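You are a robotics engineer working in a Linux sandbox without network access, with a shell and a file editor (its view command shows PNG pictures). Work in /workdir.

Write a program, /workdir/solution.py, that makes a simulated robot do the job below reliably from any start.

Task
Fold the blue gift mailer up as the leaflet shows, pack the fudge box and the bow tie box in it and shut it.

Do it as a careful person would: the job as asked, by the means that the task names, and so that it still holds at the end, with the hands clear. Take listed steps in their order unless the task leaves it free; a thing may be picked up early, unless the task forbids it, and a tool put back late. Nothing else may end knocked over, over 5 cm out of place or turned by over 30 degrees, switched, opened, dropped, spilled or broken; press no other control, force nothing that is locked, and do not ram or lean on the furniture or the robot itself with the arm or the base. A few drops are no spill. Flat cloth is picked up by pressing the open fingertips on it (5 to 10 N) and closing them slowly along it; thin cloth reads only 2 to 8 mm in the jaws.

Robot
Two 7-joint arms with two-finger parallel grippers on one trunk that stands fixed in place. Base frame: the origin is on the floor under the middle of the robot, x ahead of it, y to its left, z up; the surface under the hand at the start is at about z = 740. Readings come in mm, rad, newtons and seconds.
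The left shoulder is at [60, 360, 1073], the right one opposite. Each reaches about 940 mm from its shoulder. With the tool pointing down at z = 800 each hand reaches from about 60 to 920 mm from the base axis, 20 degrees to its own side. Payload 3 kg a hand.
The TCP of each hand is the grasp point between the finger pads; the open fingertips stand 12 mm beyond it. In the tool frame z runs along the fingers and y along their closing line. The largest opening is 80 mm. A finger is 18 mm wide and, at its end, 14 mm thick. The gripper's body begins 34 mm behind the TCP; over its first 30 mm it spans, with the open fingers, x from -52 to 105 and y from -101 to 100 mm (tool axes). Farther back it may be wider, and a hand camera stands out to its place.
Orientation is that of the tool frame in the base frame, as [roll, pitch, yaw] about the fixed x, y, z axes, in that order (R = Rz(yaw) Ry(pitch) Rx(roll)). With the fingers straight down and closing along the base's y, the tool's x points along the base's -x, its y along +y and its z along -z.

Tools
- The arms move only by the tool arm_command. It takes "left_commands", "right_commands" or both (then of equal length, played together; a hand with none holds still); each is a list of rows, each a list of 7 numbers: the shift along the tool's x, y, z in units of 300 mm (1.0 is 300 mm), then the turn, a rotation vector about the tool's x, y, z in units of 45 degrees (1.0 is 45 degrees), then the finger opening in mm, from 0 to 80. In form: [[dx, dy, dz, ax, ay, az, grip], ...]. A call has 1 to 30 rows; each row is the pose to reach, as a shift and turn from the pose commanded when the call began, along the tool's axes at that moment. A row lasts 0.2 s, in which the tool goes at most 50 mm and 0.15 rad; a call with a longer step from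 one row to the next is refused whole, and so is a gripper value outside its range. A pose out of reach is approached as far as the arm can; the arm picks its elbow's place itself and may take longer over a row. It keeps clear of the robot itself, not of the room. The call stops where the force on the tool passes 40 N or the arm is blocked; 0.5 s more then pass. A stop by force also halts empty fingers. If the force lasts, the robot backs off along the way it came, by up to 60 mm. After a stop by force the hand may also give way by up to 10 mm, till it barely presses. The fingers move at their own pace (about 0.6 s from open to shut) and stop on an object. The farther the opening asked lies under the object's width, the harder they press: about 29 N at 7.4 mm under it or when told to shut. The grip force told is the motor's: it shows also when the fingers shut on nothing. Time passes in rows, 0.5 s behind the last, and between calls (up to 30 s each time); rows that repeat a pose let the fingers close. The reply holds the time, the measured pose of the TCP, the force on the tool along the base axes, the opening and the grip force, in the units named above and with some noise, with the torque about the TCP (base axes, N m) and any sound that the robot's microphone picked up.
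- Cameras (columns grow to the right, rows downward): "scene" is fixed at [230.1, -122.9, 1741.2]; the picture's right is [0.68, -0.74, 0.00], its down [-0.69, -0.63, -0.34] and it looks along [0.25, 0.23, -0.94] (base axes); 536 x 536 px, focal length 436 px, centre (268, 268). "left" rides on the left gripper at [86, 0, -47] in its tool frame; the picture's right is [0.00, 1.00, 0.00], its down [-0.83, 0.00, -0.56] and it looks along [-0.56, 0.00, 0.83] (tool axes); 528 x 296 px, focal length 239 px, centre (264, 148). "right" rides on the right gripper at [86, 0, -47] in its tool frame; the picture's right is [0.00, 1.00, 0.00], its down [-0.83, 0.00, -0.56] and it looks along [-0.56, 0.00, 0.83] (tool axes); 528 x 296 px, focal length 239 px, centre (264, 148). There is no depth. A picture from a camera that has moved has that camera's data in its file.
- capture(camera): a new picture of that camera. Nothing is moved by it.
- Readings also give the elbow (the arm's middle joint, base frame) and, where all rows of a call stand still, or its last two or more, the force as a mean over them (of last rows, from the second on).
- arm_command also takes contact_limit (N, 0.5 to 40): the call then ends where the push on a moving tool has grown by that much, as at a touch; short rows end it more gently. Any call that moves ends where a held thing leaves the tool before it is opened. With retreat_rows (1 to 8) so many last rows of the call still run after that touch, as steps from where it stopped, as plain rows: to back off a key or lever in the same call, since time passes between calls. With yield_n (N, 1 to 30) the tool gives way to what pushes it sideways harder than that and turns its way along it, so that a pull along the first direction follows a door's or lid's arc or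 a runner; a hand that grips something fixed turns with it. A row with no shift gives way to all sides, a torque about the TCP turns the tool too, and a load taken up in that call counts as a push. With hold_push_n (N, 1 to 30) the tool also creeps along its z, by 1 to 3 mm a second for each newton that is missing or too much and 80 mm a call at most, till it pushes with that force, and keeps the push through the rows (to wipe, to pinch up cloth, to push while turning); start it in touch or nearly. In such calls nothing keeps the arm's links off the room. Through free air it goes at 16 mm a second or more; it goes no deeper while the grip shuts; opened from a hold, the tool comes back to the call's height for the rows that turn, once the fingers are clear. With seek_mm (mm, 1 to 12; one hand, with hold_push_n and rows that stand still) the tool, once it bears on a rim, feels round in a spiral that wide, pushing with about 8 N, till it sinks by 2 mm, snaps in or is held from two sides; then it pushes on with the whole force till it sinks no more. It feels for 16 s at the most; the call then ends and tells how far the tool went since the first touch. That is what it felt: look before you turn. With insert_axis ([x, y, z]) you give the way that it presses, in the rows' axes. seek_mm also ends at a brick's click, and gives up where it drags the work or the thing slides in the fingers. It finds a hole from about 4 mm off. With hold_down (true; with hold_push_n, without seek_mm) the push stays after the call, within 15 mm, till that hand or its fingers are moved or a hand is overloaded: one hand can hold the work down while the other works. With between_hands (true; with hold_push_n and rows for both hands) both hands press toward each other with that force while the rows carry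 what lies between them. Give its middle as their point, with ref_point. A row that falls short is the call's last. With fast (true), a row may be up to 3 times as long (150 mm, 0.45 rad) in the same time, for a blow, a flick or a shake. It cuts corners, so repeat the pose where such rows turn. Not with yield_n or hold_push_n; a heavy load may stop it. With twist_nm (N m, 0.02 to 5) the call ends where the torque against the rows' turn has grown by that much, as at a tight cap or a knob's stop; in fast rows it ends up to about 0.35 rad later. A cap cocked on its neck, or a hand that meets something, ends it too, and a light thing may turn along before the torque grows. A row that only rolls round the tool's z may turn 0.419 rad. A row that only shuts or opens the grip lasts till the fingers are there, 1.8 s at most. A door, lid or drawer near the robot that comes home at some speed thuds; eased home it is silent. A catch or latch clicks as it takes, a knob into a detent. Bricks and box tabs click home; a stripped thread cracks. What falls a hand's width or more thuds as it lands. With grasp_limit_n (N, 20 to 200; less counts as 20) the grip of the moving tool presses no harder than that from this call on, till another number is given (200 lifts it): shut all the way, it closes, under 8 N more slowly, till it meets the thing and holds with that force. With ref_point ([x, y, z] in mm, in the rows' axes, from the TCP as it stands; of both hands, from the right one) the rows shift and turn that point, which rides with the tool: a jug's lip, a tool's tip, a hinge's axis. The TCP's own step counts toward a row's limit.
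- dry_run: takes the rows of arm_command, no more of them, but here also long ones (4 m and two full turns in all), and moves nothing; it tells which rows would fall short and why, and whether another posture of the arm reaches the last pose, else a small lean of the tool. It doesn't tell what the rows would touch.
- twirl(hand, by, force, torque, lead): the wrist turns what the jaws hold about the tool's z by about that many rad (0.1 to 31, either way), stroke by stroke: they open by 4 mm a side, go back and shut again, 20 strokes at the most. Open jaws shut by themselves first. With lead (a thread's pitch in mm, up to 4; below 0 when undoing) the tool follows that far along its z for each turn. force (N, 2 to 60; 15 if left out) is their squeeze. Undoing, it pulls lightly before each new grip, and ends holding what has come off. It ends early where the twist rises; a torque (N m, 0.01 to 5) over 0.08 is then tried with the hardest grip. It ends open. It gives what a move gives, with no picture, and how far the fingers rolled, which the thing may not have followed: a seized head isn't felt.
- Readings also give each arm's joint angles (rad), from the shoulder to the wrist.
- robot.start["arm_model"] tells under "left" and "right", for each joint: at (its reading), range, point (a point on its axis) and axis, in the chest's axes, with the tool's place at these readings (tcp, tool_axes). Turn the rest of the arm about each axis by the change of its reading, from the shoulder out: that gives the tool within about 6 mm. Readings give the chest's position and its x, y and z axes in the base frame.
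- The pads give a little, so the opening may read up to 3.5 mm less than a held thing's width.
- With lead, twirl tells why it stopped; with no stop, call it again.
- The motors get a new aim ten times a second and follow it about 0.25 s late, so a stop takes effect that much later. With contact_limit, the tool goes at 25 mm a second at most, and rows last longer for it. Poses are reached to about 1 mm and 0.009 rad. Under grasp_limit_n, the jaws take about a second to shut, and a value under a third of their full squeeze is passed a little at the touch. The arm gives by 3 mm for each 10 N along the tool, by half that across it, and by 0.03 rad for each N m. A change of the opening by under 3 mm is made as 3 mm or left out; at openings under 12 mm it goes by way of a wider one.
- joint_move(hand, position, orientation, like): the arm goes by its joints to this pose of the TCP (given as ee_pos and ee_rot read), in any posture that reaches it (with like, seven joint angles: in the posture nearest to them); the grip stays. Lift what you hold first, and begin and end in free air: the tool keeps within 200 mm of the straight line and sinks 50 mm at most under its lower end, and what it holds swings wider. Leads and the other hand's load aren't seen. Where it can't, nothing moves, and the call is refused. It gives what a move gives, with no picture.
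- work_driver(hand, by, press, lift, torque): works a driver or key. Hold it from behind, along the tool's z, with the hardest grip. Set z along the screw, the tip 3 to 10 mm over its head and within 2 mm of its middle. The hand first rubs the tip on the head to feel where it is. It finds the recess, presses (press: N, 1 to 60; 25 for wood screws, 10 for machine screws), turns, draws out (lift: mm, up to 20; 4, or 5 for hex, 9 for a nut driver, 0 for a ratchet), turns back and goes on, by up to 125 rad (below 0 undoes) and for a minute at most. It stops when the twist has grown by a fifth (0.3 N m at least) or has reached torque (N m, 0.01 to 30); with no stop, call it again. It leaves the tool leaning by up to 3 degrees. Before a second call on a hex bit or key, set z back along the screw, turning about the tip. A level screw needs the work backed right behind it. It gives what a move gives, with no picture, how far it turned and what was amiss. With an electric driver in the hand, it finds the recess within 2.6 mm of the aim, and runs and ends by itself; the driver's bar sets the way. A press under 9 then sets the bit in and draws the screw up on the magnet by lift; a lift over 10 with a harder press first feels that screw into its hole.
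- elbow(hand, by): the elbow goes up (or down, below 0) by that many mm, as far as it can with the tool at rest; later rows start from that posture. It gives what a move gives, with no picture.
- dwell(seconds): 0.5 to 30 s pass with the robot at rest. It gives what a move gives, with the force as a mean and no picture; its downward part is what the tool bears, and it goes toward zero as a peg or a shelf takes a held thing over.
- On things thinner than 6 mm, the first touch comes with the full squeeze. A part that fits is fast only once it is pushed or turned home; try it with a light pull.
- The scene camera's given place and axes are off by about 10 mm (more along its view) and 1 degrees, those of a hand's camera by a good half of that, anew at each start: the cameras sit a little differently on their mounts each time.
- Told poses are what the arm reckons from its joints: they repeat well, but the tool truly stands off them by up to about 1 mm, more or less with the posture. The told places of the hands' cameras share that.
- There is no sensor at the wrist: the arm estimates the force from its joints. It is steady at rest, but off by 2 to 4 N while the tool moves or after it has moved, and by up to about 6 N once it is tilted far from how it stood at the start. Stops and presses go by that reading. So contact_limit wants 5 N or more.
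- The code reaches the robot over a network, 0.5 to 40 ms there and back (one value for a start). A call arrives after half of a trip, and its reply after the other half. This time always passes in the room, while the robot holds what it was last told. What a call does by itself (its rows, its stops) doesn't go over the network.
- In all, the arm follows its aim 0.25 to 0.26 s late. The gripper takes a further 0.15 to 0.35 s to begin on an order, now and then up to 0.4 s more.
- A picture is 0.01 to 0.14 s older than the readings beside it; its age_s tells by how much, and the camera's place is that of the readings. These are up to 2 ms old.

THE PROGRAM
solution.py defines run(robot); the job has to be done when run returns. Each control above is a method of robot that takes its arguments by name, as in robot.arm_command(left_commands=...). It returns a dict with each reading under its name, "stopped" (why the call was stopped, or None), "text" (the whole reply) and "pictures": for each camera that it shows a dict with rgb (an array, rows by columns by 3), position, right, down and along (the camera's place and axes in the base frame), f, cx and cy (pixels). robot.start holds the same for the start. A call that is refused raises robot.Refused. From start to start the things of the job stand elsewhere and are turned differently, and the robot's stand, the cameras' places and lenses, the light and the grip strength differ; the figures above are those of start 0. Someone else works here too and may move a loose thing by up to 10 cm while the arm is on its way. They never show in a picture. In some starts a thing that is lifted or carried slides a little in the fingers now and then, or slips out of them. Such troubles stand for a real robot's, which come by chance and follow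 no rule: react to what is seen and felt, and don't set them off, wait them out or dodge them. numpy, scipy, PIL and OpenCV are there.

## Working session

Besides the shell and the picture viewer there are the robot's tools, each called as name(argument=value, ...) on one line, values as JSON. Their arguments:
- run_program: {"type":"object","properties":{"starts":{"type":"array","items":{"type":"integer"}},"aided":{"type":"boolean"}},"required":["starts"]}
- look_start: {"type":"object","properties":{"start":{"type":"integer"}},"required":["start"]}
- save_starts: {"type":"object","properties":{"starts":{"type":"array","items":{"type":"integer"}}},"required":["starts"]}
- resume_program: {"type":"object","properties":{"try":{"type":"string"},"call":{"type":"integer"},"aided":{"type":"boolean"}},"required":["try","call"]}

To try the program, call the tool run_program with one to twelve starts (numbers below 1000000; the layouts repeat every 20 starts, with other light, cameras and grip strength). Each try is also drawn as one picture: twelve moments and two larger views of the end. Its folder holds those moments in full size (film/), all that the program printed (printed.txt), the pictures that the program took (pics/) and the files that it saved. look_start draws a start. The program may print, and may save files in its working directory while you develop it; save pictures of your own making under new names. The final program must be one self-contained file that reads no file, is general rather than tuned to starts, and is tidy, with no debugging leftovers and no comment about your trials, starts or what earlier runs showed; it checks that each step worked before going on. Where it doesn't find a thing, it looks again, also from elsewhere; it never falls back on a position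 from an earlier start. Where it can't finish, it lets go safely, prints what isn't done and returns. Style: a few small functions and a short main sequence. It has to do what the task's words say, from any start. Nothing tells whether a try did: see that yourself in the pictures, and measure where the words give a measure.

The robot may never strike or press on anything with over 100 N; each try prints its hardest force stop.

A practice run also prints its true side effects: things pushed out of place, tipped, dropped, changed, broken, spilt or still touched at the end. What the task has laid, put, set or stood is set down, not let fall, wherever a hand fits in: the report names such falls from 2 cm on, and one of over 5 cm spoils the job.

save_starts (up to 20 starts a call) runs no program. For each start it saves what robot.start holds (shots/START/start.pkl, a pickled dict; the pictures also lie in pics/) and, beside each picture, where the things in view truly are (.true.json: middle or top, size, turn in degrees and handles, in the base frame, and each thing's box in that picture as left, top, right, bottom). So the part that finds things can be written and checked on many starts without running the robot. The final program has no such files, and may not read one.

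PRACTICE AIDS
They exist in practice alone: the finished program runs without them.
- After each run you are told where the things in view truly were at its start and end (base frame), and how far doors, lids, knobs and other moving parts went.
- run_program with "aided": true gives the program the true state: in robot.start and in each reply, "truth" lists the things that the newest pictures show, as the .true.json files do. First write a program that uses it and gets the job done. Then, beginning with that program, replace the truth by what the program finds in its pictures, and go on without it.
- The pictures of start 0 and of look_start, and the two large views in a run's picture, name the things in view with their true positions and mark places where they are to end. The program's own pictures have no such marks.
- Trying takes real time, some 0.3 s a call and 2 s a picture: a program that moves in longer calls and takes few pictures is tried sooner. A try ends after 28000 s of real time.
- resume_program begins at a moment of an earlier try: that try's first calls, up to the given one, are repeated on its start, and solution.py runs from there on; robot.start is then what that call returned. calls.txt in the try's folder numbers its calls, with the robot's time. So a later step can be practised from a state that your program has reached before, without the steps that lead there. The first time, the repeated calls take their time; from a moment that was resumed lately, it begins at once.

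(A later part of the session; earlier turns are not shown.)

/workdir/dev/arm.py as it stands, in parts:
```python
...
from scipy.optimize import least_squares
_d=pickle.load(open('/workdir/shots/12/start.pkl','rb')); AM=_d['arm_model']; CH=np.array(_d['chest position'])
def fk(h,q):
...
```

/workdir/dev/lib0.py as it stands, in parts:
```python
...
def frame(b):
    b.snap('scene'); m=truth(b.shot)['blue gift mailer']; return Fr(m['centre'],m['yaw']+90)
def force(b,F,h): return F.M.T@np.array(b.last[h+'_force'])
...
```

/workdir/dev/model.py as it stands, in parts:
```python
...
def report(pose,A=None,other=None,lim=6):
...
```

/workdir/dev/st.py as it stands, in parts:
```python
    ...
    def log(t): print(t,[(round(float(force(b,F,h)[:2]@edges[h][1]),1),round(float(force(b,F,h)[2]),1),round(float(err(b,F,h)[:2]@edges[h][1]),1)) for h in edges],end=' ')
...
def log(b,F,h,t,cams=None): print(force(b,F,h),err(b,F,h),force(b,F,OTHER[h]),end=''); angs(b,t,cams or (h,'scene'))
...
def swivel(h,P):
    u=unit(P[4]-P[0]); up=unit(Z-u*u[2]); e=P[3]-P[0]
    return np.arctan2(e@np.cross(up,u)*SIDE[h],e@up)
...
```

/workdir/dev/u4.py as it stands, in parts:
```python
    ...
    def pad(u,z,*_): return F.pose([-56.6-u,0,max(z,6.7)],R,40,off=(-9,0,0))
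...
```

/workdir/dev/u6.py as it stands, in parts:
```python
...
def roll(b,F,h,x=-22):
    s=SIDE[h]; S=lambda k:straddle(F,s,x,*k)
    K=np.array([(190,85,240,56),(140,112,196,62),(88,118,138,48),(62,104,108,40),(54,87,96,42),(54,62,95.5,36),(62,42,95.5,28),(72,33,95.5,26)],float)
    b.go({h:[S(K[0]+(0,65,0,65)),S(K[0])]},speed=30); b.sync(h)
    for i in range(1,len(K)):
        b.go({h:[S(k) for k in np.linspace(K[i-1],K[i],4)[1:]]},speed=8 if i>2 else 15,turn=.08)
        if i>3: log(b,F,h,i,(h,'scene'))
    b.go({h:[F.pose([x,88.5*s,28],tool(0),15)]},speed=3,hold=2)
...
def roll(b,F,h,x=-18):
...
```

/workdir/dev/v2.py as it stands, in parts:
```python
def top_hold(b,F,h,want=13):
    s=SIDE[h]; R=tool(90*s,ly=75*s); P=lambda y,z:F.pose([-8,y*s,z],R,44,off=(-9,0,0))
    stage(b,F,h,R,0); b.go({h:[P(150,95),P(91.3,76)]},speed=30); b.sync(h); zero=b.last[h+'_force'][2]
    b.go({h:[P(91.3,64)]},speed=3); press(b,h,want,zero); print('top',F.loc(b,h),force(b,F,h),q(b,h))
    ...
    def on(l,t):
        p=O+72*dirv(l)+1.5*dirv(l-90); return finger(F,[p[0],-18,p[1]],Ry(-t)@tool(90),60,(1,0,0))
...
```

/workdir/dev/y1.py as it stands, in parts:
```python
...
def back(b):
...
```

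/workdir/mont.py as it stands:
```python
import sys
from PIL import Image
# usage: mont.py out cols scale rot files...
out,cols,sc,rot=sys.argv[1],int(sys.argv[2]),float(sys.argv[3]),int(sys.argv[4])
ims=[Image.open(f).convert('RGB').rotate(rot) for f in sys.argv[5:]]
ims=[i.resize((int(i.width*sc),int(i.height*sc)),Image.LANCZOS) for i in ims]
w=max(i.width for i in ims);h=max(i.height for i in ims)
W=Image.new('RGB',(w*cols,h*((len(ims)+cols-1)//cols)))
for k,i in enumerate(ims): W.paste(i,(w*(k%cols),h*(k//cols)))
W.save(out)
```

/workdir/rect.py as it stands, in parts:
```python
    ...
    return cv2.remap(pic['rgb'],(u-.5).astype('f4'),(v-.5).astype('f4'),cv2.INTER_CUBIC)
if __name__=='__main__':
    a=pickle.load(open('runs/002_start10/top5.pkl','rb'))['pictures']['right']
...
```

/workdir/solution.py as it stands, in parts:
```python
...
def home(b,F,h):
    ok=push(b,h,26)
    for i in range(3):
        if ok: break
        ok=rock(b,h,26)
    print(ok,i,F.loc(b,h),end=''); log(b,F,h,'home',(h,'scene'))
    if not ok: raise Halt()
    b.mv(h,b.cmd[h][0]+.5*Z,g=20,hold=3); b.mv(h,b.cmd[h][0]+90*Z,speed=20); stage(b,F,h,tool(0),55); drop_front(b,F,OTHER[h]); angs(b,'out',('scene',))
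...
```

View /tmp/m.png

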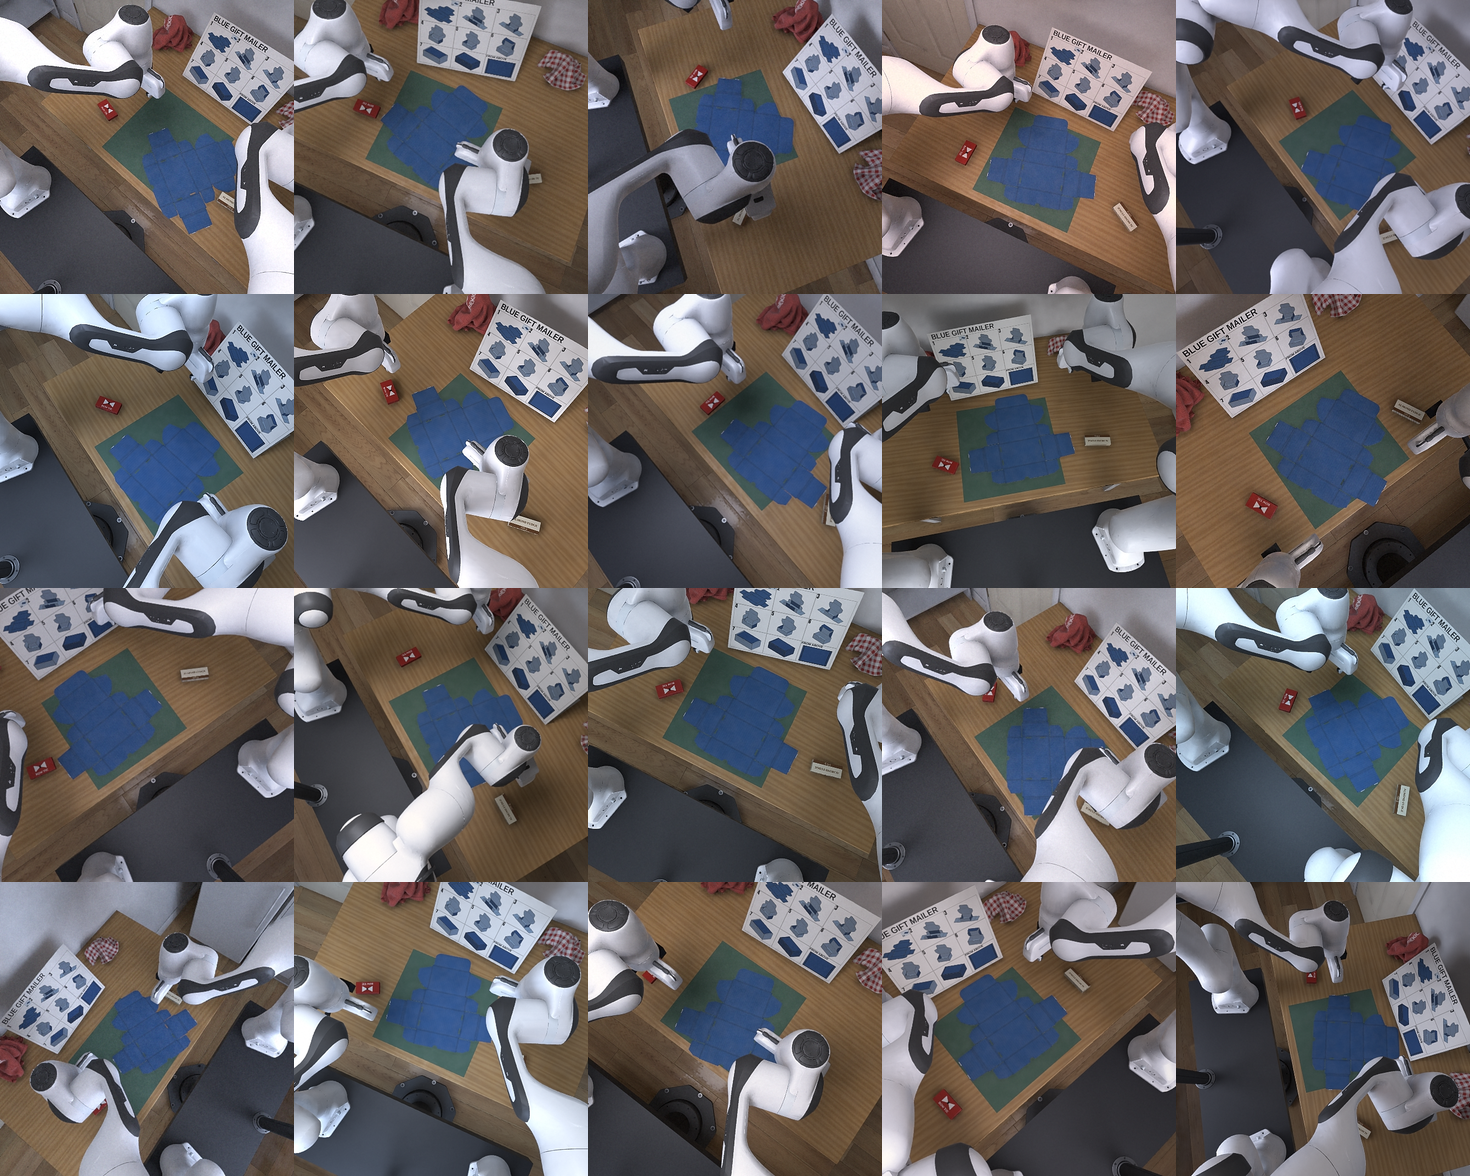

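```bash
cd /workdir
cat > /tmp/col.py <<'E'
import pickle,json,glob,numpy as np,cv2
np.set_printoptions(precision=2,suppress=True,linewidth=200)
def proj(p,X):
    d=np.array(X,float)-p['position']; z=d@p['along']; return np.array([p['cx']+p['f']*(d@p['right'])/z,p['cy']+p['f']*(d@p['down'])/z])
import matplotlib; matplotlib.use('Agg'); import matplotlib.pyplot as plt
E
python3 -c "import matplotlib" 2>&1; cat > /tmp/col.py <<'E'
import pickle,numpy as np,cv2
tiles=[]
for i in (0,3,5,8,9,14,15,19):
    s=pickle.load(open(f'shots/{i}/start.pkl','rb')); row=[]
    for c in ('scene','left','right'):
        im=cv2.GaussianBlur(s['pictures'][c]['rgb'].astype(np.float32),(0,0),.8)+3; L=np.log(im)
        a=(L[...,2]-L[...,1]).ravel(); b=(L[...,1]-L[...,0]).ravel()
        H=np.histogram2d(a,b,bins=150,range=[[-.9,.9],[-1.3,.9]])[0][::-1]
        t=cv2.applyColorMap(np.clip(np.log1p(H)*32,0,255).astype(np.uint8),cv2.COLORMAP_INFERNO); t[75,::3]=200; t[::3,89]=200; t[0]=255; t[:,0]=255
        row.append(t)
    tiles.append(np.vstack(row))
cv2.imwrite('/tmp/m.png',np.hstack(tiles))
E
python3 /tmp/col.py; python3 mont.py /tmp/m2.png 3 0.8 0 shots/{12,7,16}/pics/000_right.png shots/{12,5,14}/pics/000_left.png
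```

```text
Traceback (most recent call last):
  File "<string>", line 1, in <module>
    import matplotlib
ModuleNotFoundError: No module named 'matplotlib'
```

View /tmp/m.png

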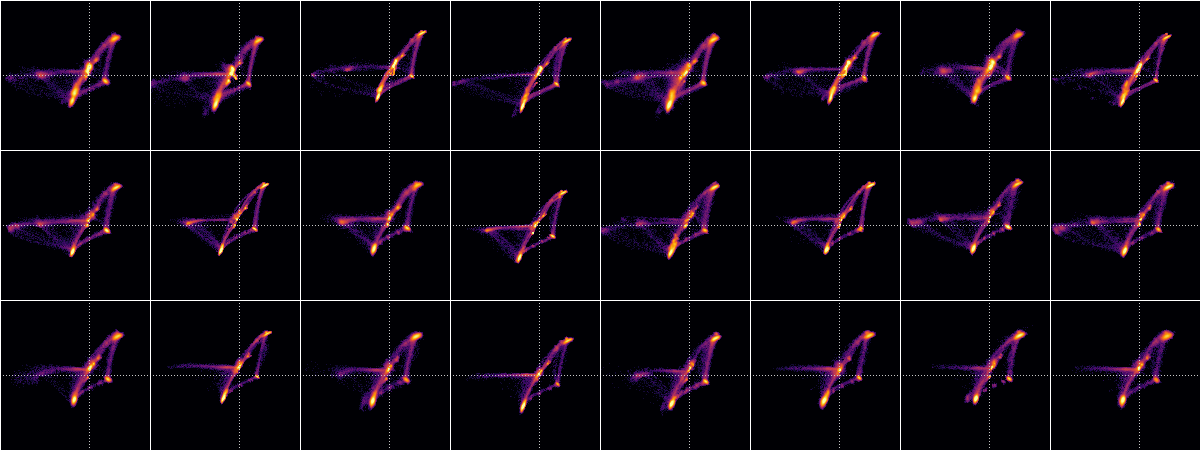

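View /tmp/m2.png

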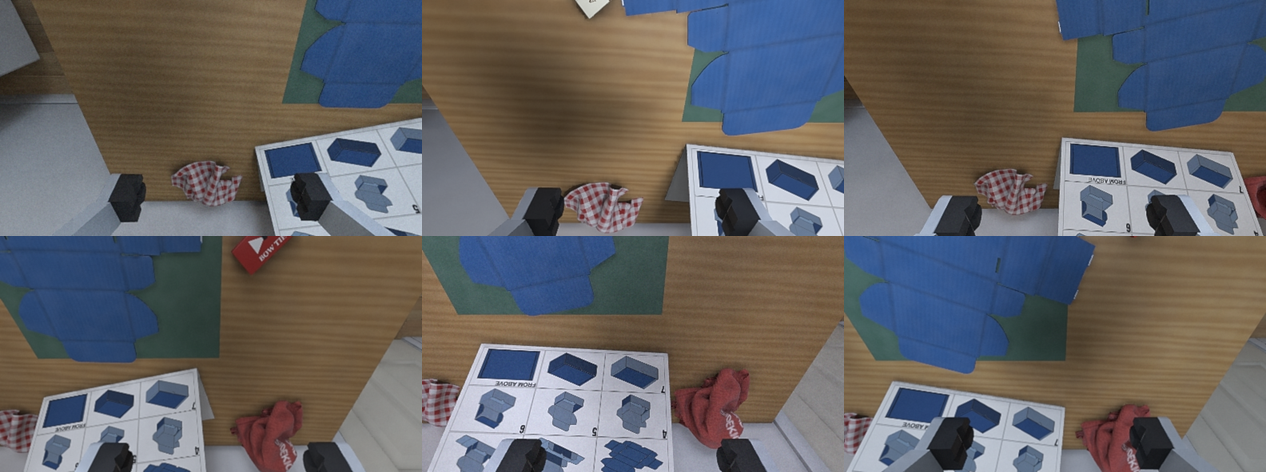

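```bash
cd /workdir; grep -c elbow runs/079_start12/calls.txt; mkdir -p final; cat > final/a.py <<'E'
"""Fold the gift mailer, pack the fudge box and the bow tie box in it, and shut it.

Lengths are in mm, angles in degrees and speeds in mm a row. The mailer's frame has its
origin on the table under the middle of the floor panel, x toward the lid and y to the left.
A crease springs back to a little over half of the angle it was held at, so every fold is
bent well past its place and held there for a moment.
"""
from collections import namedtuple

import cv2
import numpy as np
from scipy.ndimage import map_coordinates
from scipy.optimize import least_squares
from scipy.spatial import cKDTree
from scipy.spatial.transform import Rotation

TABLE = 740.0
TIP = 12.0                      # from the TCP to the fingertips
HALF_CARD = 1.5
SET_SECONDS = 4.0               # how long a fold is held
X, Y, Z = np.eye(3)
HANDS = ('left', 'right')
SIDE = {'left': 1, 'right': -1}
OTHER = {'left': 'right', 'right': 'left'}

Pose = namedtuple('Pose', 'p R grip')


class Stuck(Exception):
    """A step cannot go on."""


# ---------------------------------------------------------------- geometry

def cs(angle):
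    return np.cos(np.radians(angle)), np.sin(np.radians(angle))


def turn(axis, angle):
    return cv2.Rodrigues(np.radians(angle) * np.asarray(axis, float))[0]


def rotvec(R):
    return Rotation.from_matrix(R).as_rotvec()


def tool(spin=0, lean_x=0, lean_y=0):
    """Fingers down, spun about the vertical, with the wrist leaning toward +x and +y."""
    return turn(X, -lean_y) @ turn(Y, lean_x) @ turn(Z, spin) @ np.diag([-1.0, 1.0, -1.0])


class Frame:
    """A place and a heading on the table."""

    def __init__(self, x, y, yaw=0.0):
        self.place = np.array([x, y, yaw], float)
        self.origin = np.array([x, y, TABLE])
        self.R = turn(Z, yaw)

    def world(self, points):
        return np.asarray(points, float) @ self.R.T + self.origin

    def local(self, points):
        return (points - self.origin) @ self.R

    def pose(self, point, R, grip, part=(0, 0, 0)):
        """The pose that puts a part of the hand (tool axes, from between the tips) at a point."""
        R = self.R @ R
        return Pose(self.world(point) - R @ (TIP * Z + part), R, grip)

    def finger(self, point, R, grip, side, out=0, back=0):
        """The same for the pad's end of the finger on that side, or a spot out and back from it."""
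        return self.pose(point, R, grip, (0, np.sign(side @ R[:, 1]) * (grip / 2 + out), -back))

    def swung(self, pose, hinge_x, angle):
        """A pose turned about a cross hinge of the floor, its top going toward +x."""
        hinge, Q = self.world([hinge_x, 0, HALF_CARD]), turn(self.R @ Y, angle)
        return Pose(hinge + Q @ (pose.p - hinge), Q @ pose.R, pose.grip)


# ---------------------------------------------------------------- the mailer's cut

FLOOR_X, FLOOR_Y, WALL, LID, FLAP, WING = 56.6, 93.3, 62.8, 109.4, 56.7, 52.0
EAR_Y, LID_Y, BLANK_Y = 89.8, 82.0, 223.0
Panel = namedtuple('Panel', 'parent pivot axis corners')


def cut_panels():
    """The panels of the flat blank, each after the one it is hinged to."""
    def panel(parent, pivot, axis, corners):
        corners = np.array([(x, y, HALF_CARD) for x, y in corners])
        if np.cross(corners[1] - corners[0], corners[2] - corners[1])[2] < 0:
            corners = corners[::-1]
        return Panel(parent, np.array([*pivot, HALF_CARD]), axis, corners)

    def mirrored(half):
        return half + [(x, -y) for x, y in reversed(half)]

    panels = {
        'floor': panel(None, (FLOOR_X, 0), Y, mirrored([(-56.6, 93.3), (56.6, 93.3)])),
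        'front': panel('floor', (-FLOOR_X, 0), Y, mirrored([(-56.6, 89.8), (-119.4, 89.8)])),
        'back': panel('floor', (FLOOR_X, 0), -Y, mirrored([(56.6, 89.8), (119.4, 89.8)])),
        'lid': panel('back', (119.4, 0), -Y, mirrored([(119.4, 82), (228.8, 82)])),
        'flap': panel('lid', (228.8, 0), -Y, mirrored([(228.8, 76), (265, 76), (279, 70), (285.5, 56)])),
    }
    ear = [(58.5, 89.8), (58.5, 140), (102, 140), (115.5, 117), (117.5, 89.8)]
    wing = [(121.5, 82), (127, 97), (134, 108), (146, 120), (168, 134), (204, 134), (221, 82)]
    for side, s in SIDE.items():
        for name, parent, corners in (
                ('front ear', 'front', [(-x, y) for x, y in ear]),
                ('back ear', 'back', ear),
                ('wing', 'lid', wing),
                ('wall', 'floor', [(-57.5, 93.3), (57.5, 93.3), (57.5, 156.2), (-57.5, 156.2)]),
                ('rim', f'{side} wall', [(-54, 156.2), (54, 156.2), (54, 163.2), (-54, 163.2)]),
                ('liner', f'{side} rim', [(-53.5, 163.2), (53.5, 163.2), (50.5, 223), (-50.5, 223)])):
            panels[f'{side} {name}'] = panel(parent, (0, s * corners[0][1]), s * X,
                                             [(x, s * y) for x, y in corners])
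    return panels


PANELS = cut_panels()


class Mailer(Frame):
    """Where the mailer lies and how far each of its hinges is folded."""

    def __init__(self, place, angles=None):
        super().__init__(*place)
        self.angles = {**dict.fromkeys(PANELS, 0.0), **(angles or {})}

    def faces(self):
        """Each panel's corners and normal in the base frame."""
        moves, faces = {None: (self.R, self.origin)}, []
        for name, panel in PANELS.items():
            R, t = moves[panel.parent]
            Q = R @ turn(panel.axis, self.angles[name])
            moves[name] = Q, t + (R - Q) @ panel.pivot
            faces.append((panel.corners @ Q.T + moves[name][1], Q[:, 2]))
        return faces

    def samples(self):
        """Points spread over all panels."""
        return np.vstack([corners.mean(0) + k * (rim - corners.mean(0))
                          for corners, _ in self.faces()
                          for k, rim in ((0.4, corners), (0.85, corners),
                                         (0.85, (corners + np.roll(corners, 1, 0)) / 2))])


E
cat > final/b.py <<'E'
# ---------------------------------------------------------------- arms

def arm_points(model, angles):
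    """The tool's place and axes and a point of each joint, from the chest."""
    R, t, points = np.eye(3), np.zeros(3), []
    for at, point, axis, angle in zip(model['at'], model['point'], model['axis'], angles):
        points.append(R @ point + t)
        Q = R @ turn(axis, np.degrees(angle - at))
        R, t = Q, t + (R - Q) @ point
    return R @ model['tcp'] + t, R @ np.transpose(model['tool_axes']), points


def arm_angles(model, side, p, R, swivel):
    """Joint angles for a pose, with the elbow swung outward from straight up by the swivel."""
    low, high = np.transpose(model['range']) + [[0.1], [-0.1]]
    low[5] = 0.2
    low[:2], high[0] = ((-2.7, 0.05), 2.7) if swivel > 20 else ((-1.4, -1.5), 1.4)

    def miss(angles):
        tcp, axes, points = arm_points(model, angles)
        along, elbow = points[4] - points[0], points[3] - points[0]
        along = along / np.linalg.norm(along)
        up = Z - along * along[2]
        swung = np.arctan2(side * elbow @ np.cross(up, along), elbow @ up)
        return np.r_[(tcp - p) / 50, 3 * rotvec(axes.T @ R), swung - np.radians(swivel)]

    guesses = [[-swivel / 70, 0.3 + swivel / 100, swivel / 50, 2.2, wrist, 0.9, roll]
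               for wrist in (-1.3, 1.3) for roll in (-2, 0.5)]
    return min((least_squares(miss, guess, bounds=(low, high), max_nfev=30) for guess in guesses),
               key=lambda fit: fit.cost).x


class Arms:
    """Moves the hands through poses in the base frame."""

    def __init__(self, robot):
        self.robot, self.reply = robot, robot.start
        self.models = robot.start['arm_model']
        self.aim = {hand: self.pose(hand) for hand in HANDS}
        self.clicks = 0

    def pose(self, hand):
        R = Rotation.from_euler('xyz', self.reply[f'{hand}_ee_rot']).as_matrix()
        return Pose(np.array(self.reply[f'{hand}_ee_pos']), R, np.clip(self.reply[f'{hand}_width'], 0, 80))

    def load(self, hand):
        return self.reply[f'{hand}_force'][2]

    def sync(self, hand):
        self.aim[hand] = self.pose(hand)._replace(grip=self.aim[hand].grip)

    def send(self, rows, **options):
        """Play up to 30 poses a hand in one call."""
        for hand, poses in rows.items():
            p, R, _ = self.aim[hand]
            options[f'{hand}_commands'] = [
                np.r_[(row.p - p) @ R / 300, rotvec(R.T @ row.R) / np.radians(45), row.grip].tolist()
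                for row in poses]
        self.reply = self.robot.arm_command(**options)
        self.clicks += str(self.reply.get('heard')).count('click')
        for hand, poses in rows.items():
            self.aim[hand] = poses[-1]

    def rows(self, paths, speed, rate):
        """The paths cut into rows of at most that length and turn (rad), in step with each other."""
        rows = {hand: [self.aim[hand]] for hand in paths}
        for goals in zip(*paths.values()):
            legs = [(rows[hand], rows[hand][-1], goal) for hand, goal in zip(paths, goals)]
            count = int(np.ceil(max(max(1, np.linalg.norm(b.p - a.p) / speed,
                                        np.linalg.norm(rotvec(a.R.T @ b.R)) / rate)
                                    for _, a, b in legs) - 1e-6))
            for poses, a, b in legs:
                poses += [Pose(a.p + k * (b.p - a.p), a.R @ turn(rotvec(a.R.T @ b.R), np.degrees(k)), b.grip)
                          for k in np.arange(1, count + 1) / count]
        return {hand: poses[1:] for hand, poses in rows.items()}

    def lags(self, hand):
        now, aim = self.pose(hand), self.aim[hand]
        return np.linalg.norm(now.p - aim.p) > 14 or np.linalg.norm(rotvec(now.R.T @ aim.R)) > 0.09

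    def move(self, paths, speed=45, rate=0.14, hold=0):
        """Move one hand or both along their poses, and stay at the last for some rows."""
        rows = {hand: poses + poses[-1:] * hold for hand, poses in self.rows(paths, speed, rate).items()}
        for first in range(0, max(map(len, rows.values())), 30):
            self.send({hand: poses[first:first + 30] for hand, poses in rows.items()})
            trouble = self.reply['stopped'] or any(map(self.lags, rows)) and 'a hand fell short of its aim'
            if trouble:
                for hand in rows:
                    self.sync(hand)
                raise Stuck(trouble)

    def go(self, hand, poses, **pace):
        self.move({hand: poses}, **pace)

    def approach(self, hand, poses, speed=30):
        """Move through free air, so that the next move starts from where the hand truly is."""
        self.go(hand, poses, speed=speed)
        self.sync(hand)

    def shift(self, hand, by, **pace):
        self.go(hand, [self.aim[hand]._replace(p=self.aim[hand].p + by)], **pace)

    def grip(self, hand, opening):
        """Set the fingers and tell the opening they reach."""
        self.send({hand: [self.aim[hand]._replace(grip=opening)] * 4})
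        return self.pose(hand).grip

    def bear(self, hand, force, zero, step=6.0):
        """Sink until the hand presses down with that force."""
        for _ in range(int(22 / step) + 1):
            missing = force - (self.load(hand) - zero)
            if missing < 2:
                return
            self.shift(hand, -min(0.35 * missing, step) * Z, speed=2.5, hold=1)
        raise Stuck('nothing bears the hand')

    def push(self, hand, force, rocks):
        """Press with the palm while rocking through those angles."""
        p, R, grip = self.aim[hand]
        self.send({hand: [Pose(p, R @ turn(Y, angle), grip) for angle in rocks]},
                  hold_push_n=force, ref_point=[0, 0, -34])
        self.sync(hand)

    def wait(self, seconds):
        self.reply = self.robot.dwell(seconds=seconds)

    def posture(self, hand, pose, swivel):
        """Go to a place in free air and take up the pose there with a chosen elbow."""
        self.go(hand, [pose._replace(R=self.aim[hand].R)])
        angles = arm_angles(self.models[hand], SIDE[hand], pose.p - self.reply['chest position'], pose.R, swivel)
        self.reply = self.robot.joint_move(hand=hand, position=pose.p.tolist(), like=angles.tolist(),
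                                           orientation=Rotation.from_matrix(pose.R).as_euler('xyz').tolist())
        self.sync(hand)

    def let_go(self, hand, opening=0, back=110):
        """Take the load off, open the fingers at least that far and draw the hand back."""
        self.shift(hand, 3 * Z, speed=3)
        if opening > self.aim[hand].grip:
            self.grip(hand, opening)
        self.shift(hand, 12 * Z, speed=5)
        self.shift(hand, -back * self.aim[hand].R[:, 2], speed=25)
        self.sync(hand)


E
cat > final/c.py <<'E'
# ---------------------------------------------------------------- pictures

COLOURS = {'blue': (0.40, 0.46), 'mat': (0.25, -0.07), 'wood': (-0.25, -0.33), 'grey': (0.03, 0.08),
           'cream': (-0.04, -0.12), 'pink': (-0.45, 0.0), 'red': (-1.05, 0.0)}     # log G/R, log B/G
MOUNT_ERROR = {'scene': (10, 10, 20, 1, 1, 1), 'left': (6, 6, 10, 0.6, 0.6, 0.6),
               'right': (6, 6, 10, 0.6, 0.6, 0.6)}


def sort_colours(rgb):
    """A mask for each known colour, with the camera's colour cast taken out."""
    chroma = np.log((rgb[..., 1:] + 3) / (rgb[..., :2] + 3))
    known = np.float32(list(COLOURS.values()))
    for _ in range(3):
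        nearest = np.square(chroma[..., None, :] - known).sum(-1).argmin(-1)
        masks = {name: nearest == i for i, name in enumerate(COLOURS)}
        casts = [np.median(chroma[masks[name]], 0) - COLOURS[name]
                 for name in ('blue', 'mat', 'wood') if masks[name].sum() > 2000]
        chroma -= np.mean(casts, 0) if casts else 0
    return masks


def morph(mask, kind, size):
    return cv2.morphologyEx(np.uint8(mask), kind, cv2.getStructuringElement(cv2.MORPH_ELLIPSE, (size, size)))


class View:
    """A picture, sorted by colour, with the outline of the blue card against the table."""

    def __init__(self, camera, picture):
        self.camera, self.picture = camera, picture
        self.rgb = cv2.GaussianBlur(np.float32(picture['rgb']), (0, 0), 0.7)
        self.masks = sort_colours(self.rgb)
        self.table = self.masks['mat'] | self.masks['wood']
        self.outline, self.outward = self.find_outline()

    def find_outline(self):
        blue = morph(morph(self.masks['blue'], cv2.MORPH_CLOSE, 5), cv2.MORPH_OPEN, 3)
        contours = cv2.findContours(blue, cv2.RETR_EXTERNAL, cv2.CHAIN_APPROX_NONE)[0]
        points = np.vstack([np.zeros((0, 2), int)] + [c[::2, 0] for c in contours if len(c) > 40])
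        slope = np.dstack(np.gradient(cv2.GaussianBlur(np.float32(blue), (0, 0), 2))[::-1])
        outward = -slope[points[:, 1], points[:, 0]]
        outward /= np.linalg.norm(outward, axis=1, keepdims=True) + 1e-9
        lines = points[:, None] + outward[:, None] * np.arange(-2.75, 5, 0.5)[:, None]
        keep = self.at(self.table, lines[:, -4:]).all(1) & self.at(self.masks['blue'], lines[:, :3]).all(1)
        green, blue = (map_coordinates(self.rgb[..., i], lines[keep].T[::-1], order=1).T for i in (1, 2))
        excess = blue - green * (blue[:, -4:].sum(1) / (green[:, -4:].sum(1) + 1))[:, None]
        share = np.clip(excess[:, 3:-4] / np.maximum(excess[:, 1:3].mean(1), 1)[:, None], 0, 1)
        return points[keep] + outward[keep] * (share.sum(1) / 2 - 1.5)[:, None], outward[keep]

    @staticmethod
    def at(image, pixels):
        """The image's values at those pixels, and zero outside it."""
        u, v = np.moveaxis(np.rint(pixels).astype(int) + 1, -1, 0)
        return np.pad(image, 1)[v.clip(0, image.shape[0] + 1), u.clip(0, image.shape[1] + 1)]

    def stand(self, mount):
        """The camera's place and axes, corrected for how it sits on its mount."""
        axes = np.transpose([self.picture[key] for key in ('right', 'down', 'along')])
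        return self.picture['position'] + axes @ mount[:3], axes @ turn(mount[3:], 1)

    def project(self, points, mount):
        position, axes = self.stand(mount)
        rays = (points - position) @ axes
        centre = self.picture['cx'] - 0.5, self.picture['cy'] - 0.5
        return self.picture['f'] * rays[..., :2] / np.maximum(rays[..., 2:], 20) + centre

    def card_corners(self, faces, mount):
        """The corners of the panels' near faces in the picture."""
        position = self.stand(mount)[0]
        return self.project(np.vstack([corners + HALF_CARD * normal * np.sign((position - corners[0]) @ normal)
                                       for corners, normal in faces]), mount)

    def match(self, faces, mount):
        """For each outline point: the ends of the model's nearest outer edge, and how far off it is."""
        corners = self.card_corners(faces, mount)
        rings = np.split(np.arange(len(corners)), np.cumsum([len(c) for c, _ in faces])[:-1])
        rings = [ring if cv2.contourArea(np.float32(corners[ring]), True) > 0 else ring[::-1] for ring in rings]
        covered = np.zeros(self.table.shape, np.uint8)
        for ring in rings:
            cv2.fillPoly(covered, [np.int32(corners[ring] * 16)], 1, shift=4)
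        ends = np.vstack([np.c_[ring, np.roll(ring, -1)] for ring in rings]).repeat(40, 0)
        a, b = corners[ends.T]
        spots = a + (b - a) * np.resize(np.linspace(0.01, 0.99, 40), len(a))[:, None]
        normals = edge_normals(a, b)
        outer = self.at(covered, spots + 2 * normals) == 0
        tree = cKDTree(np.c_[spots, 5 * normals][outer])
        distance, index = tree.query(np.c_[self.outline, 5 * self.outward])
        return ends[outer][index], distance

    def offsets(self, faces, mount, ends):
        a, b = self.card_corners(faces, mount)[ends.T]
        return ((self.outline - a) * edge_normals(a, b)).sum(1)


def edge_normals(a, b):
    along = (b - a) / (np.linalg.norm(b - a, axis=1, keepdims=True) + 1e-9)
    return np.c_[along[:, 1], -along[:, 0]]


def fit_mailer(views, guess, slack, mounts, calibrate=False):
    """Fit the mailer's place and hinges, and if asked the cameras' mounts, to the outlines.

    slack tells how far hinges may be from the guess. Gives the mailer, the mounts and the
    share of the outlines that the fit leaves unexplained.
    """
    start = np.r_[guess.place, list(guess.angles.values()), np.concatenate([mounts[c] for c in MOUNT_ERROR])]
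    spread = np.r_[40, 40, 15, [slack.get(name, 0) for name in PANELS],
                   calibrate * np.concatenate(list(MOUNT_ERROR.values()))]
    basis = np.diag(spread)[spread > 0]

    def unpack(state):
        place, angles, rest = np.split(start + state @ basis, [3, 3 + len(PANELS)])
        return Mailer(place, dict(zip(PANELS, angles))), dict(zip(MOUNT_ERROR, rest.reshape(-1, 6)))

    def offsets(state, matches):
        mailer, mounts = unpack(state)
        faces = mailer.faces()
        return np.concatenate([view.offsets(faces, mounts[view.camera], ends)
                               for view, (ends, _) in zip(views, matches)])

    state = np.zeros(len(basis))
    for reach in (20, 15, 10, 8, 6, 4, 3, 2, 1.5, 1, 1, 1):
        mailer, mounts = unpack(state)
        matches = [view.match(mailer.faces(), mounts[view.camera]) for view in views]
        distance = np.concatenate([far for _, far in matches])
        now = offsets(state, matches)
        slope = np.array([(offsets(state + 1e-3 * step, matches) - now) / 1e-3 for step in np.eye(len(state))])
        weight = (distance < 4 + 2.5 * reach) / (reach ** 2 + now ** 2) / 3
        state -= np.linalg.solve(slope * weight @ slope.T + np.eye(len(state)), slope * weight @ now + state)
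    unexplained = (distance > 6.5) | (np.abs(now) > 2.5)
    return (*unpack(state), unexplained.mean() if len(now) > 60 else 1.0)


def search_mailer(views, angles, mounts):
    """The place on a coarse grid at which the mailer covers the most blue and the least table."""
    grid = np.mgrid[280:760:14, -320:320:14, 0:1].reshape(3, -1).T
    best = []
    for yaw in range(-96, 97, 8):
        points = Mailer((0, 0, yaw), angles).samples() + grid[:, None]
        score = sum(view.at(np.int8(view.masks['blue']) - view.table,
                            view.project(points, mounts[view.camera])).sum(1) for view in views)
        best.append((score.max(), *grid[score.argmax(), :2], yaw))
    return Mailer(max(best)[1:], angles)


E
cat > /tmp/t1.py <<'E'
import sys,pickle,json,glob,time
exec(open('/workdir/final/a.py').read()+open('/workdir/final/c.py').read())
np.set_printoptions(precision=1,suppress=True,linewidth=200)
for i in range(20):
    s=pickle.load(open(f'shots/{i}/start.pkl','rb')); T={}
    for f in glob.glob(f'shots/{i}/**/*.true.json',recursive=True):
        d=json.load(open(f))
        for t in (d if isinstance(d,list) else d.get('things',[])): T[t['name']]=t
    m=T['blue gift mailer']; tr=np.r_[m['centre'][:2],m['yaw']+90]
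    t0=time.time(); V=[View(c,s['pictures'][c]) for c in MOUNT_ERROR]; M={c:np.zeros(6) for c in MOUNT_ERROR}; t1=time.time()
    g=search_mailer(V,{},M); t2=time.time(); f,M,u=fit_mailer(V,g,{},M,True)
    print(i,g.place-tr,f.place-tr,round(u,2),[len(v.outline) for v in V],np.array([t1-t0,t2-t1,time.time()-t2]))
E
python3 /tmp/t1.py
```

```text
2
0 [-1. 10. -5.] [-0.7 -1.8 -0.1] 0.01 [215, 177, 170] [0.5 1.2 0.3]
1 [5. 5. 0.] [1.6 3.3 0.2] 0.01 [206, 152, 253] [0.5 1.2 0.2]
2 [ 2. -6.  3.] [-2.1 -3.7  0.6] 0.01 [160, 160, 194] [0.4 1.3 0.2]
3 [-18.   0.   2.] [-4.4  4.9 -0.3] 0.01 [286, 169, 155] [0.4 1.4 0.3]
4 [1. 5. 0.] [ 1.6 -1.8 -0.2] 0.01 [198, 161, 186] [0.4 1.3 0.2]
5 [-6. 10. -3.] [ 4.9 -1.5 -0.3] 0.01 [222, 137, 193] [0.4 1.2 0.3]
6 [ 9.  0. -2.] [-1.9 -0.9  0.3] 0.03 [192, 222, 265] [0.5 1.3 0.3]
7 [13. -1. -1.] [6.4 1.  0.4] 0.01 [258, 197, 143] [0.5 1.4 0.3]
8 [ 6.  0. -1.] [ 0.6 -0.8  0.1] 0.01 [269, 168, 144] [0.5 1.3 0.3]
9 [2. 7. 2.] [-4.6 -0.1  0.3] 0.02 [316, 277, 335] [0.4 1.4 0.2]
10 [ 8. -3.  3.] [ 5.   2.3 -0.2] 0.01 [273, 189, 131] [0.4 1.3 0.2]
11 [-7. -1. -2.] [-2.6  2.4  0.3] 0.01 [177, 101, 164] [0.4 1.3 0.2]
12 [9. 1. 2.] [3.8 3.  0.4] 0.01 [332, 219, 140] [0.4 1.3 0.3]
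13 [ -2. -19.   4.] [ 0.9 -1.8  0.1] 0.01 [180, 220, 180] [0.4 1.1 0.2]
14 [8. 3. 4.] [ 2.9 -4.  -0.1] 0.01 [287, 226, 152] [0.4 1.2 0.3]
15 [-23.   3.  -3.] [ 0.5 -0.3  0.4] 0.01 [189, 165, 215] [0.4 1.2 0.3]
16 [ 7. 12. -4.] [ 3.6  2.  -0.1] 0.02 [257, 326, 187] [0.4 1.2 0.3]
17 [  2. -12.   1.] [-0.5  0.5 -0.5] 0.0 [209, 222, 245] [0.4 1.2 0.2]
18 [ 8.  9. -4.] [ 6.5 -2.9 -0.2] 0.01 [272, 151, 225] [0.5 1.3 0.2]
19 [ 5.  5. -1.] [ 4.7  0.2 -0.3] 0.01 [181, 213, 165] [0.4 1.3 0.3]
```

```bash
cd /workdir; grep -B1 elbow runs/079_start12/calls.txt | cut -c1-80; cat >> final/c.py <<'E'
Box = namedtuple('Box', 'name length width height colour')
FUDGE = Box('fudge box', 110, 45, 18, 'cream')
BOW_TIE = Box('bow tie box', 100, 50, 18, 'red')
PLAN = np.mgrid[150:900:2.5, -700:700:2.5, 0:1][..., 0].transpose(1, 2, 0)


def patches(view, mount, colour, height):
    """The borders of the patches of one colour, laid on a level plane."""
    plan = view.at(view.masks[colour], view.project(PLAN + (TABLE + height) * Z, mount))
    plan = morph(morph(plan, cv2.MORPH_CLOSE, 9), cv2.MORPH_OPEN, 5)
    contours = cv2.findContours(plan, cv2.RETR_EXTERNAL, cv2.CHAIN_APPROX_SIMPLE)[0]
    return [np.float32(PLAN[c[:, 0, 1], c[:, 0, 0], :2]) for c in contours]


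def spot_box(views, mounts, box, level=0):
    """The frame of a box that stands at that level, x along its length, or None."""
    found = []
    for view in views:
        for border in patches(view, mounts[view.camera], box.colour, level + 0.75 * box.height):
            centre, size, yaw = cv2.minAreaRect(border)
            miss = abs(max(size) - box.length) + abs(min(size) - box.width)
            if miss < 32:
                found.append((miss + 12 * (view.camera == 'scene'), *centre, yaw + 90 * (size[0] < size[1])))
    return Frame(*min(found)[1:]) if found else None


E
cat > final/d.py <<'E'
# ---------------------------------------------------------------- looking

class Job:
    """The arms, the cameras and what is known of the mailer."""

    def __init__(self, robot):
        self.robot, self.arms = robot, Arms(robot)
        self.mounts = {camera: np.zeros(6) for camera in MOUNT_ERROR}
        self.views, self.mailer, self.bench = [], None, None

    def capture(self, *cameras):
        self.views = [View(camera, self.robot.capture(camera=camera)['pictures'][camera]) for camera in cameras]
        return self.views

    def overlook(self, centre, hands, spin=50):
        """Aim the hands' cameras at a place from above."""
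        spot, x = Frame(*centre[:2]), np.interp(spin, (0, 50, 100), (-100, -70, 20))
        self.arms.move({hand: [spot.pose((x, 150 * SIDE[hand], 255), tool(-spin * SIDE[hand]), 80)]
                        for hand in hands}, hold=1)
        for hand in hands:
            self.arms.sync(hand)

    def survey(self):
        """Find the flat blank and calibrate the cameras on it from several sides."""
        self.views = [View(*item) for item in self.robot.start['pictures'].items()]
        for _ in range(4):
            centre = search_mailer(self.views, {}, self.mounts).samples().mean(0)
            views = []
            for spin in (0, 100, 50):
                self.overlook(centre, HANDS, spin)
                views += self.capture(*HANDS)
            self.views = views[-2:] + self.capture('scene')
            guess = search_mailer(self.views, {}, self.mounts)
            mailer, mounts, misfit = fit_mailer(views + self.views[-1:], guess, {}, self.mounts, calibrate=True)
            if misfit < 0.08:
                self.mailer, self.mounts = mailer, mounts
                return
        raise Stuck('the flat mailer is not to be seen')

    def locate(self, folds):
        """Fit the mailer to the newest pictures, with and without the folds just tried."""
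        slack = {**{name: 3 if abs(angle) > 3 else 0.5 for name, angle in self.mailer.angles.items()},
                 **dict.fromkeys(folds, 12)}
        guesses = [Mailer(self.mailer.place, {**self.mailer.angles, **folds})] + [self.mailer] * bool(folds)
        fits = [fit_mailer(self.views, guess, slack, self.mounts) for guess in guesses]
        if min(fit[2] for fit in fits) > 0.15:
            fits += [fit_mailer(self.views, search_mailer(self.views, guess.angles, self.mounts), slack, self.mounts)
                     for guess in guesses]
        mailer, _, misfit = min(fits, key=lambda fit: fit[2])
        if misfit < 0.3:
            self.mailer = mailer
        return misfit < 0.3

    def look(self, hands=HANDS, folds=None):
        """See anew how the mailer lies, from other sides too if need be."""
        for spin in (50, 90, 20):
            self.overlook(self.mailer.samples().mean(0), hands, spin)
            self.capture('scene', *hands)
            if self.locate(folds or {}):
                return self.mailer
        raise Stuck('the mailer is not to be seen as it should be')

    def find(self, box):
        """Where a box stands: in the newest pictures, or else from further out on either side."""
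        lookouts = [(hand, self.bench.world((x, y * SIDE[hand], 0))) for x, y in ((0, 380), (80, 220))
                    for hand in HANDS]
        while (spot := spot_box(self.views, self.mounts, box)) is None:
            if not lookouts:
                raise Stuck(f'the {box.name} is not to be seen')
            hand, place = lookouts.pop(0)
            self.arms.go(hand, [Frame(*place[:2]).pose((-80, 0, 270), tool(), 80)], hold=1)
            self.capture('scene', hand)
        return spot

    def stage(self, hand, R=tool(), swivel=55, x=-20):
        """Take a hand beside the mailer and turn it there for what comes next."""
        self.arms.posture(hand, self.mailer.pose((x, 290 * SIDE[hand], 210), R, self.arms.aim[hand].grip), swivel)

    def release(self, hand, opening=0):
        self.arms.let_go(hand, opening)
        self.stage(hand)


# ---------------------------------------------------------------- holding

def pin(job, hand, point, R, grip, force, edge=9, above=105):
    """Press the mailer down at a point, with an edge of the fingertips."""
    def at(height):
        return job.mailer.pose(point + height * Z, R, grip, (edge, 0, 0))

    job.arms.approach(hand, [at(above), at(11)])
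    zero = job.arms.load(hand)
    job.arms.go(hand, [at(-3)], speed=3.5)
    job.arms.bear(hand, force, zero)


def pin_from_left(job, x, y, grip, force):
    R = tool(-90, lean_y=23)
    job.stage('left', R, 65, x / 2)
    pin(job, 'left', (x, y, 3), R, grip, force)


def pin_rim(job, hand):
    """Hold the tray down by the top of a side wall, clear of the lid's way."""
    s = SIDE[hand]
    R = tool(90 * s, lean_y=75 * s)
    job.stage(hand, R, 0)
    job.arms.go(hand, [job.mailer.pose((-8, 150 * s, 105), R, 44)], speed=30)
    pin(job, hand, (-8, 91.3 * s, 66), R, 44, 14, edge=-9, above=14)


def pinch(job, hand):
    if not 1.5 < job.arms.grip(hand, 0) < 6:
        raise Stuck('the fingers did not close on the card')


def hold_card(job, hand, way, force):
    """Come down over the edge of an upright panel, pinch it and press it down."""
    job.arms.go(hand, way[:-1])
    job.arms.approach(hand, way[-1:], speed=20)
    pinch(job, hand)
    job.arms.bear(hand, force, job.arms.load(hand), step=3)


def hold_front(job, hand, angle, y=40, lean=28):
    s, (cos, sin) = SIDE[hand], cs(angle)
    R = turn(Y, angle - 90) @ tool(-90 * s, lean_y=lean * s)
    job.stage(hand, R, 55 + lean / 2)
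    hold_card(job, hand, [job.mailer.pose((-FLOOR_X - 43 * cos, y * s, HALF_CARD + 43 * sin), R, 50, (0, 0, back))
                          for back in (100, 0)], 9)


def hold_flap(job, hand, angle):
    s, (cos, sin) = SIDE[hand], cs(angle)
    R = tool(-90 * s, lean_y=25 * s)
    job.stage(hand, R, 55, 60)
    way = [job.mailer.pose((FLOOR_X + 207 * cos, 35 * s, HALF_CARD + 207 * sin), turn(Y, 90 - angle) @ R, 60,
                           (0, 0, back)) for back in (58, 0)]
    hold_card(job, hand, [job.mailer.pose((70, 190 * s, 290), R, 60)] + way, 10)


def drop_flap(job, hand):
    job.arms.let_go(hand, 50, back=58)
    job.arms.go(hand, [job.mailer.pose((70, 200 * SIDE[hand], 290), tool(-90 * SIDE[hand]), 50)])
    job.stage(hand)


# ---------------------------------------------------------------- making room

def choose_bench(job):
    """The place to fold at: square to the robot and near it, or turned to the right arm if far off."""
    mat = [border for view in job.views for border in patches(view, job.mounts[view.camera], 'mat', 0)
           if cv2.contourArea(border) > 1500]
    x = job.mailer.place[0]
    x = max(np.clip(x, 425, 450), min(border[:, 0].min() for border in mat) + 60 if mat else x)
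    far = np.clip((x - 450) / 85, 0, 1.2)
    return Frame(x, -50 * far, -12 * far)


def way_to_bench(job):
    return [Mailer(place) for place in np.linspace(job.mailer.place, job.bench.place, 9)]


def lower(job, hand, pose):
    """Go down to a pose or until something is touched, and tell how far above it the hand is."""
    job.arms.send(job.arms.rows({hand: [pose]}, 5, 0.14), contact_limit=8)
    job.arms.sync(hand)
    return job.arms.aim[hand].p[2] - pose.p[2]


def pick_up(job, box):
    """Take a box across its width with the nearer hand, and tell that hand."""
    spot = job.find(box)
    hand = 'left' if job.bench.local(spot.origin)[1] > 0 else 'right'

    def over(height):
        middle = -30 * SIDE[hand] - spot.place[2]
        return spot.pose((0, 0, height), tool(180 * round(middle / 180)), 80)

    for _ in range(4):
        job.arms.go(hand, [over(250), over(140)], hold=1)
        job.capture('scene', hand)
        before, spot = spot, job.find(box)
        if np.linalg.norm(job.arms.aim[hand].p - over(140).p) < 25:
            break
    else:
        raise Stuck(f'the {box.name} does not stay in one place')
    job.arms.approach(hand, [over(110), over(box.height + 10)])
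    if lower(job, hand, over(box.height - GRIP_DEPTH)) > 4:
        raise Stuck(f'the fingers came down on the {box.name}')
    if abs(job.arms.grip(hand, box.width - 6) - box.width + 1) > 3.5:
        raise Stuck(f'the fingers did not close on the {box.name}')
    job.arms.shift(hand, 15 * Z, speed=8)
    return hand


def set_aside(job, box):
    """Move a box outward if it is in the way of the blank or of the hands."""
    spot = job.find(box)
    s = np.sign(job.bench.local(spot.origin)[1])
    swept = [s * corners[:, 1] + 15 for mailer in way_to_bench(job) for corners, _ in mailer.faces()]
    worked = s * job.bench.world([(x, s * WORK_ROOM, 0) for x in (-100, 100)])[:, 1]
    limit = np.concatenate(swept + [worked]).max()
    if s * spot.origin[1] - np.abs(spot.R[1, :2]) @ (box.length, box.width) / 2 < limit:
        hand = pick_up(job, box)
        park = Frame(job.bench.origin[0] + 20, s * (limit + box.width / 2 + 12))
        grip = job.arms.aim[hand].grip
        job.arms.approach(hand, [park.pose((0, 0, box.height - GRIP_DEPTH + 15), tool(), grip)], speed=20)
        lower(job, hand, park.pose((0, 0, box.height - GRIP_DEPTH), tool(), grip))
        job.arms.grip(hand, 80)
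        job.arms.shift(hand, 150 * Z)
        job.look()


def slide_blank(job):
    """Take the blank between the hands by its front ears and slide it to the bench."""
    def sides(frames, y, z):
        return {hand: [frame.pose((-80, y * s, z), tool(-90 * s), 0, (-9, 0, 0)) for frame in frames]
                for hand, s in SIDE.items()}

    start = job.mailer
    job.arms.move(sides([start], 152, 130), hold=1)
    job.capture('scene', *HANDS)
    if not job.locate({}) or np.abs(job.mailer.place - start.place).max() > 5:
        raise Stuck('the mailer has moved')
    job.arms.move(sides([start], 152, 12), speed=25)
    for hand in HANDS:
        job.arms.sync(hand)
    job.arms.move(sides([start], 152, -0.5), speed=4)
    job.arms.move(sides([start], 137.3, -0.5), speed=2.5)
    job.arms.move(sides([start], 137.3, 3), speed=2)
    job.arms.move(sides(way_to_bench(job), 137.3, 3), speed=8, rate=0.04)
    job.arms.move(sides([job.bench], 137.3, 1), speed=2)
    job.arms.move(sides([job.bench], 150, 2), speed=3)
    job.arms.move(sides([job.bench], 155, 120))


def on_bench(job):
    return (np.abs(job.mailer.place - job.bench.place) < (12, 15, 3)).all()


def make_room(job):
    for box in (FUDGE, BOW_TIE):
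        set_aside(job, box)
    if not on_bench(job):
        slide_blank(job)


E
cat > final/e.py <<'E'
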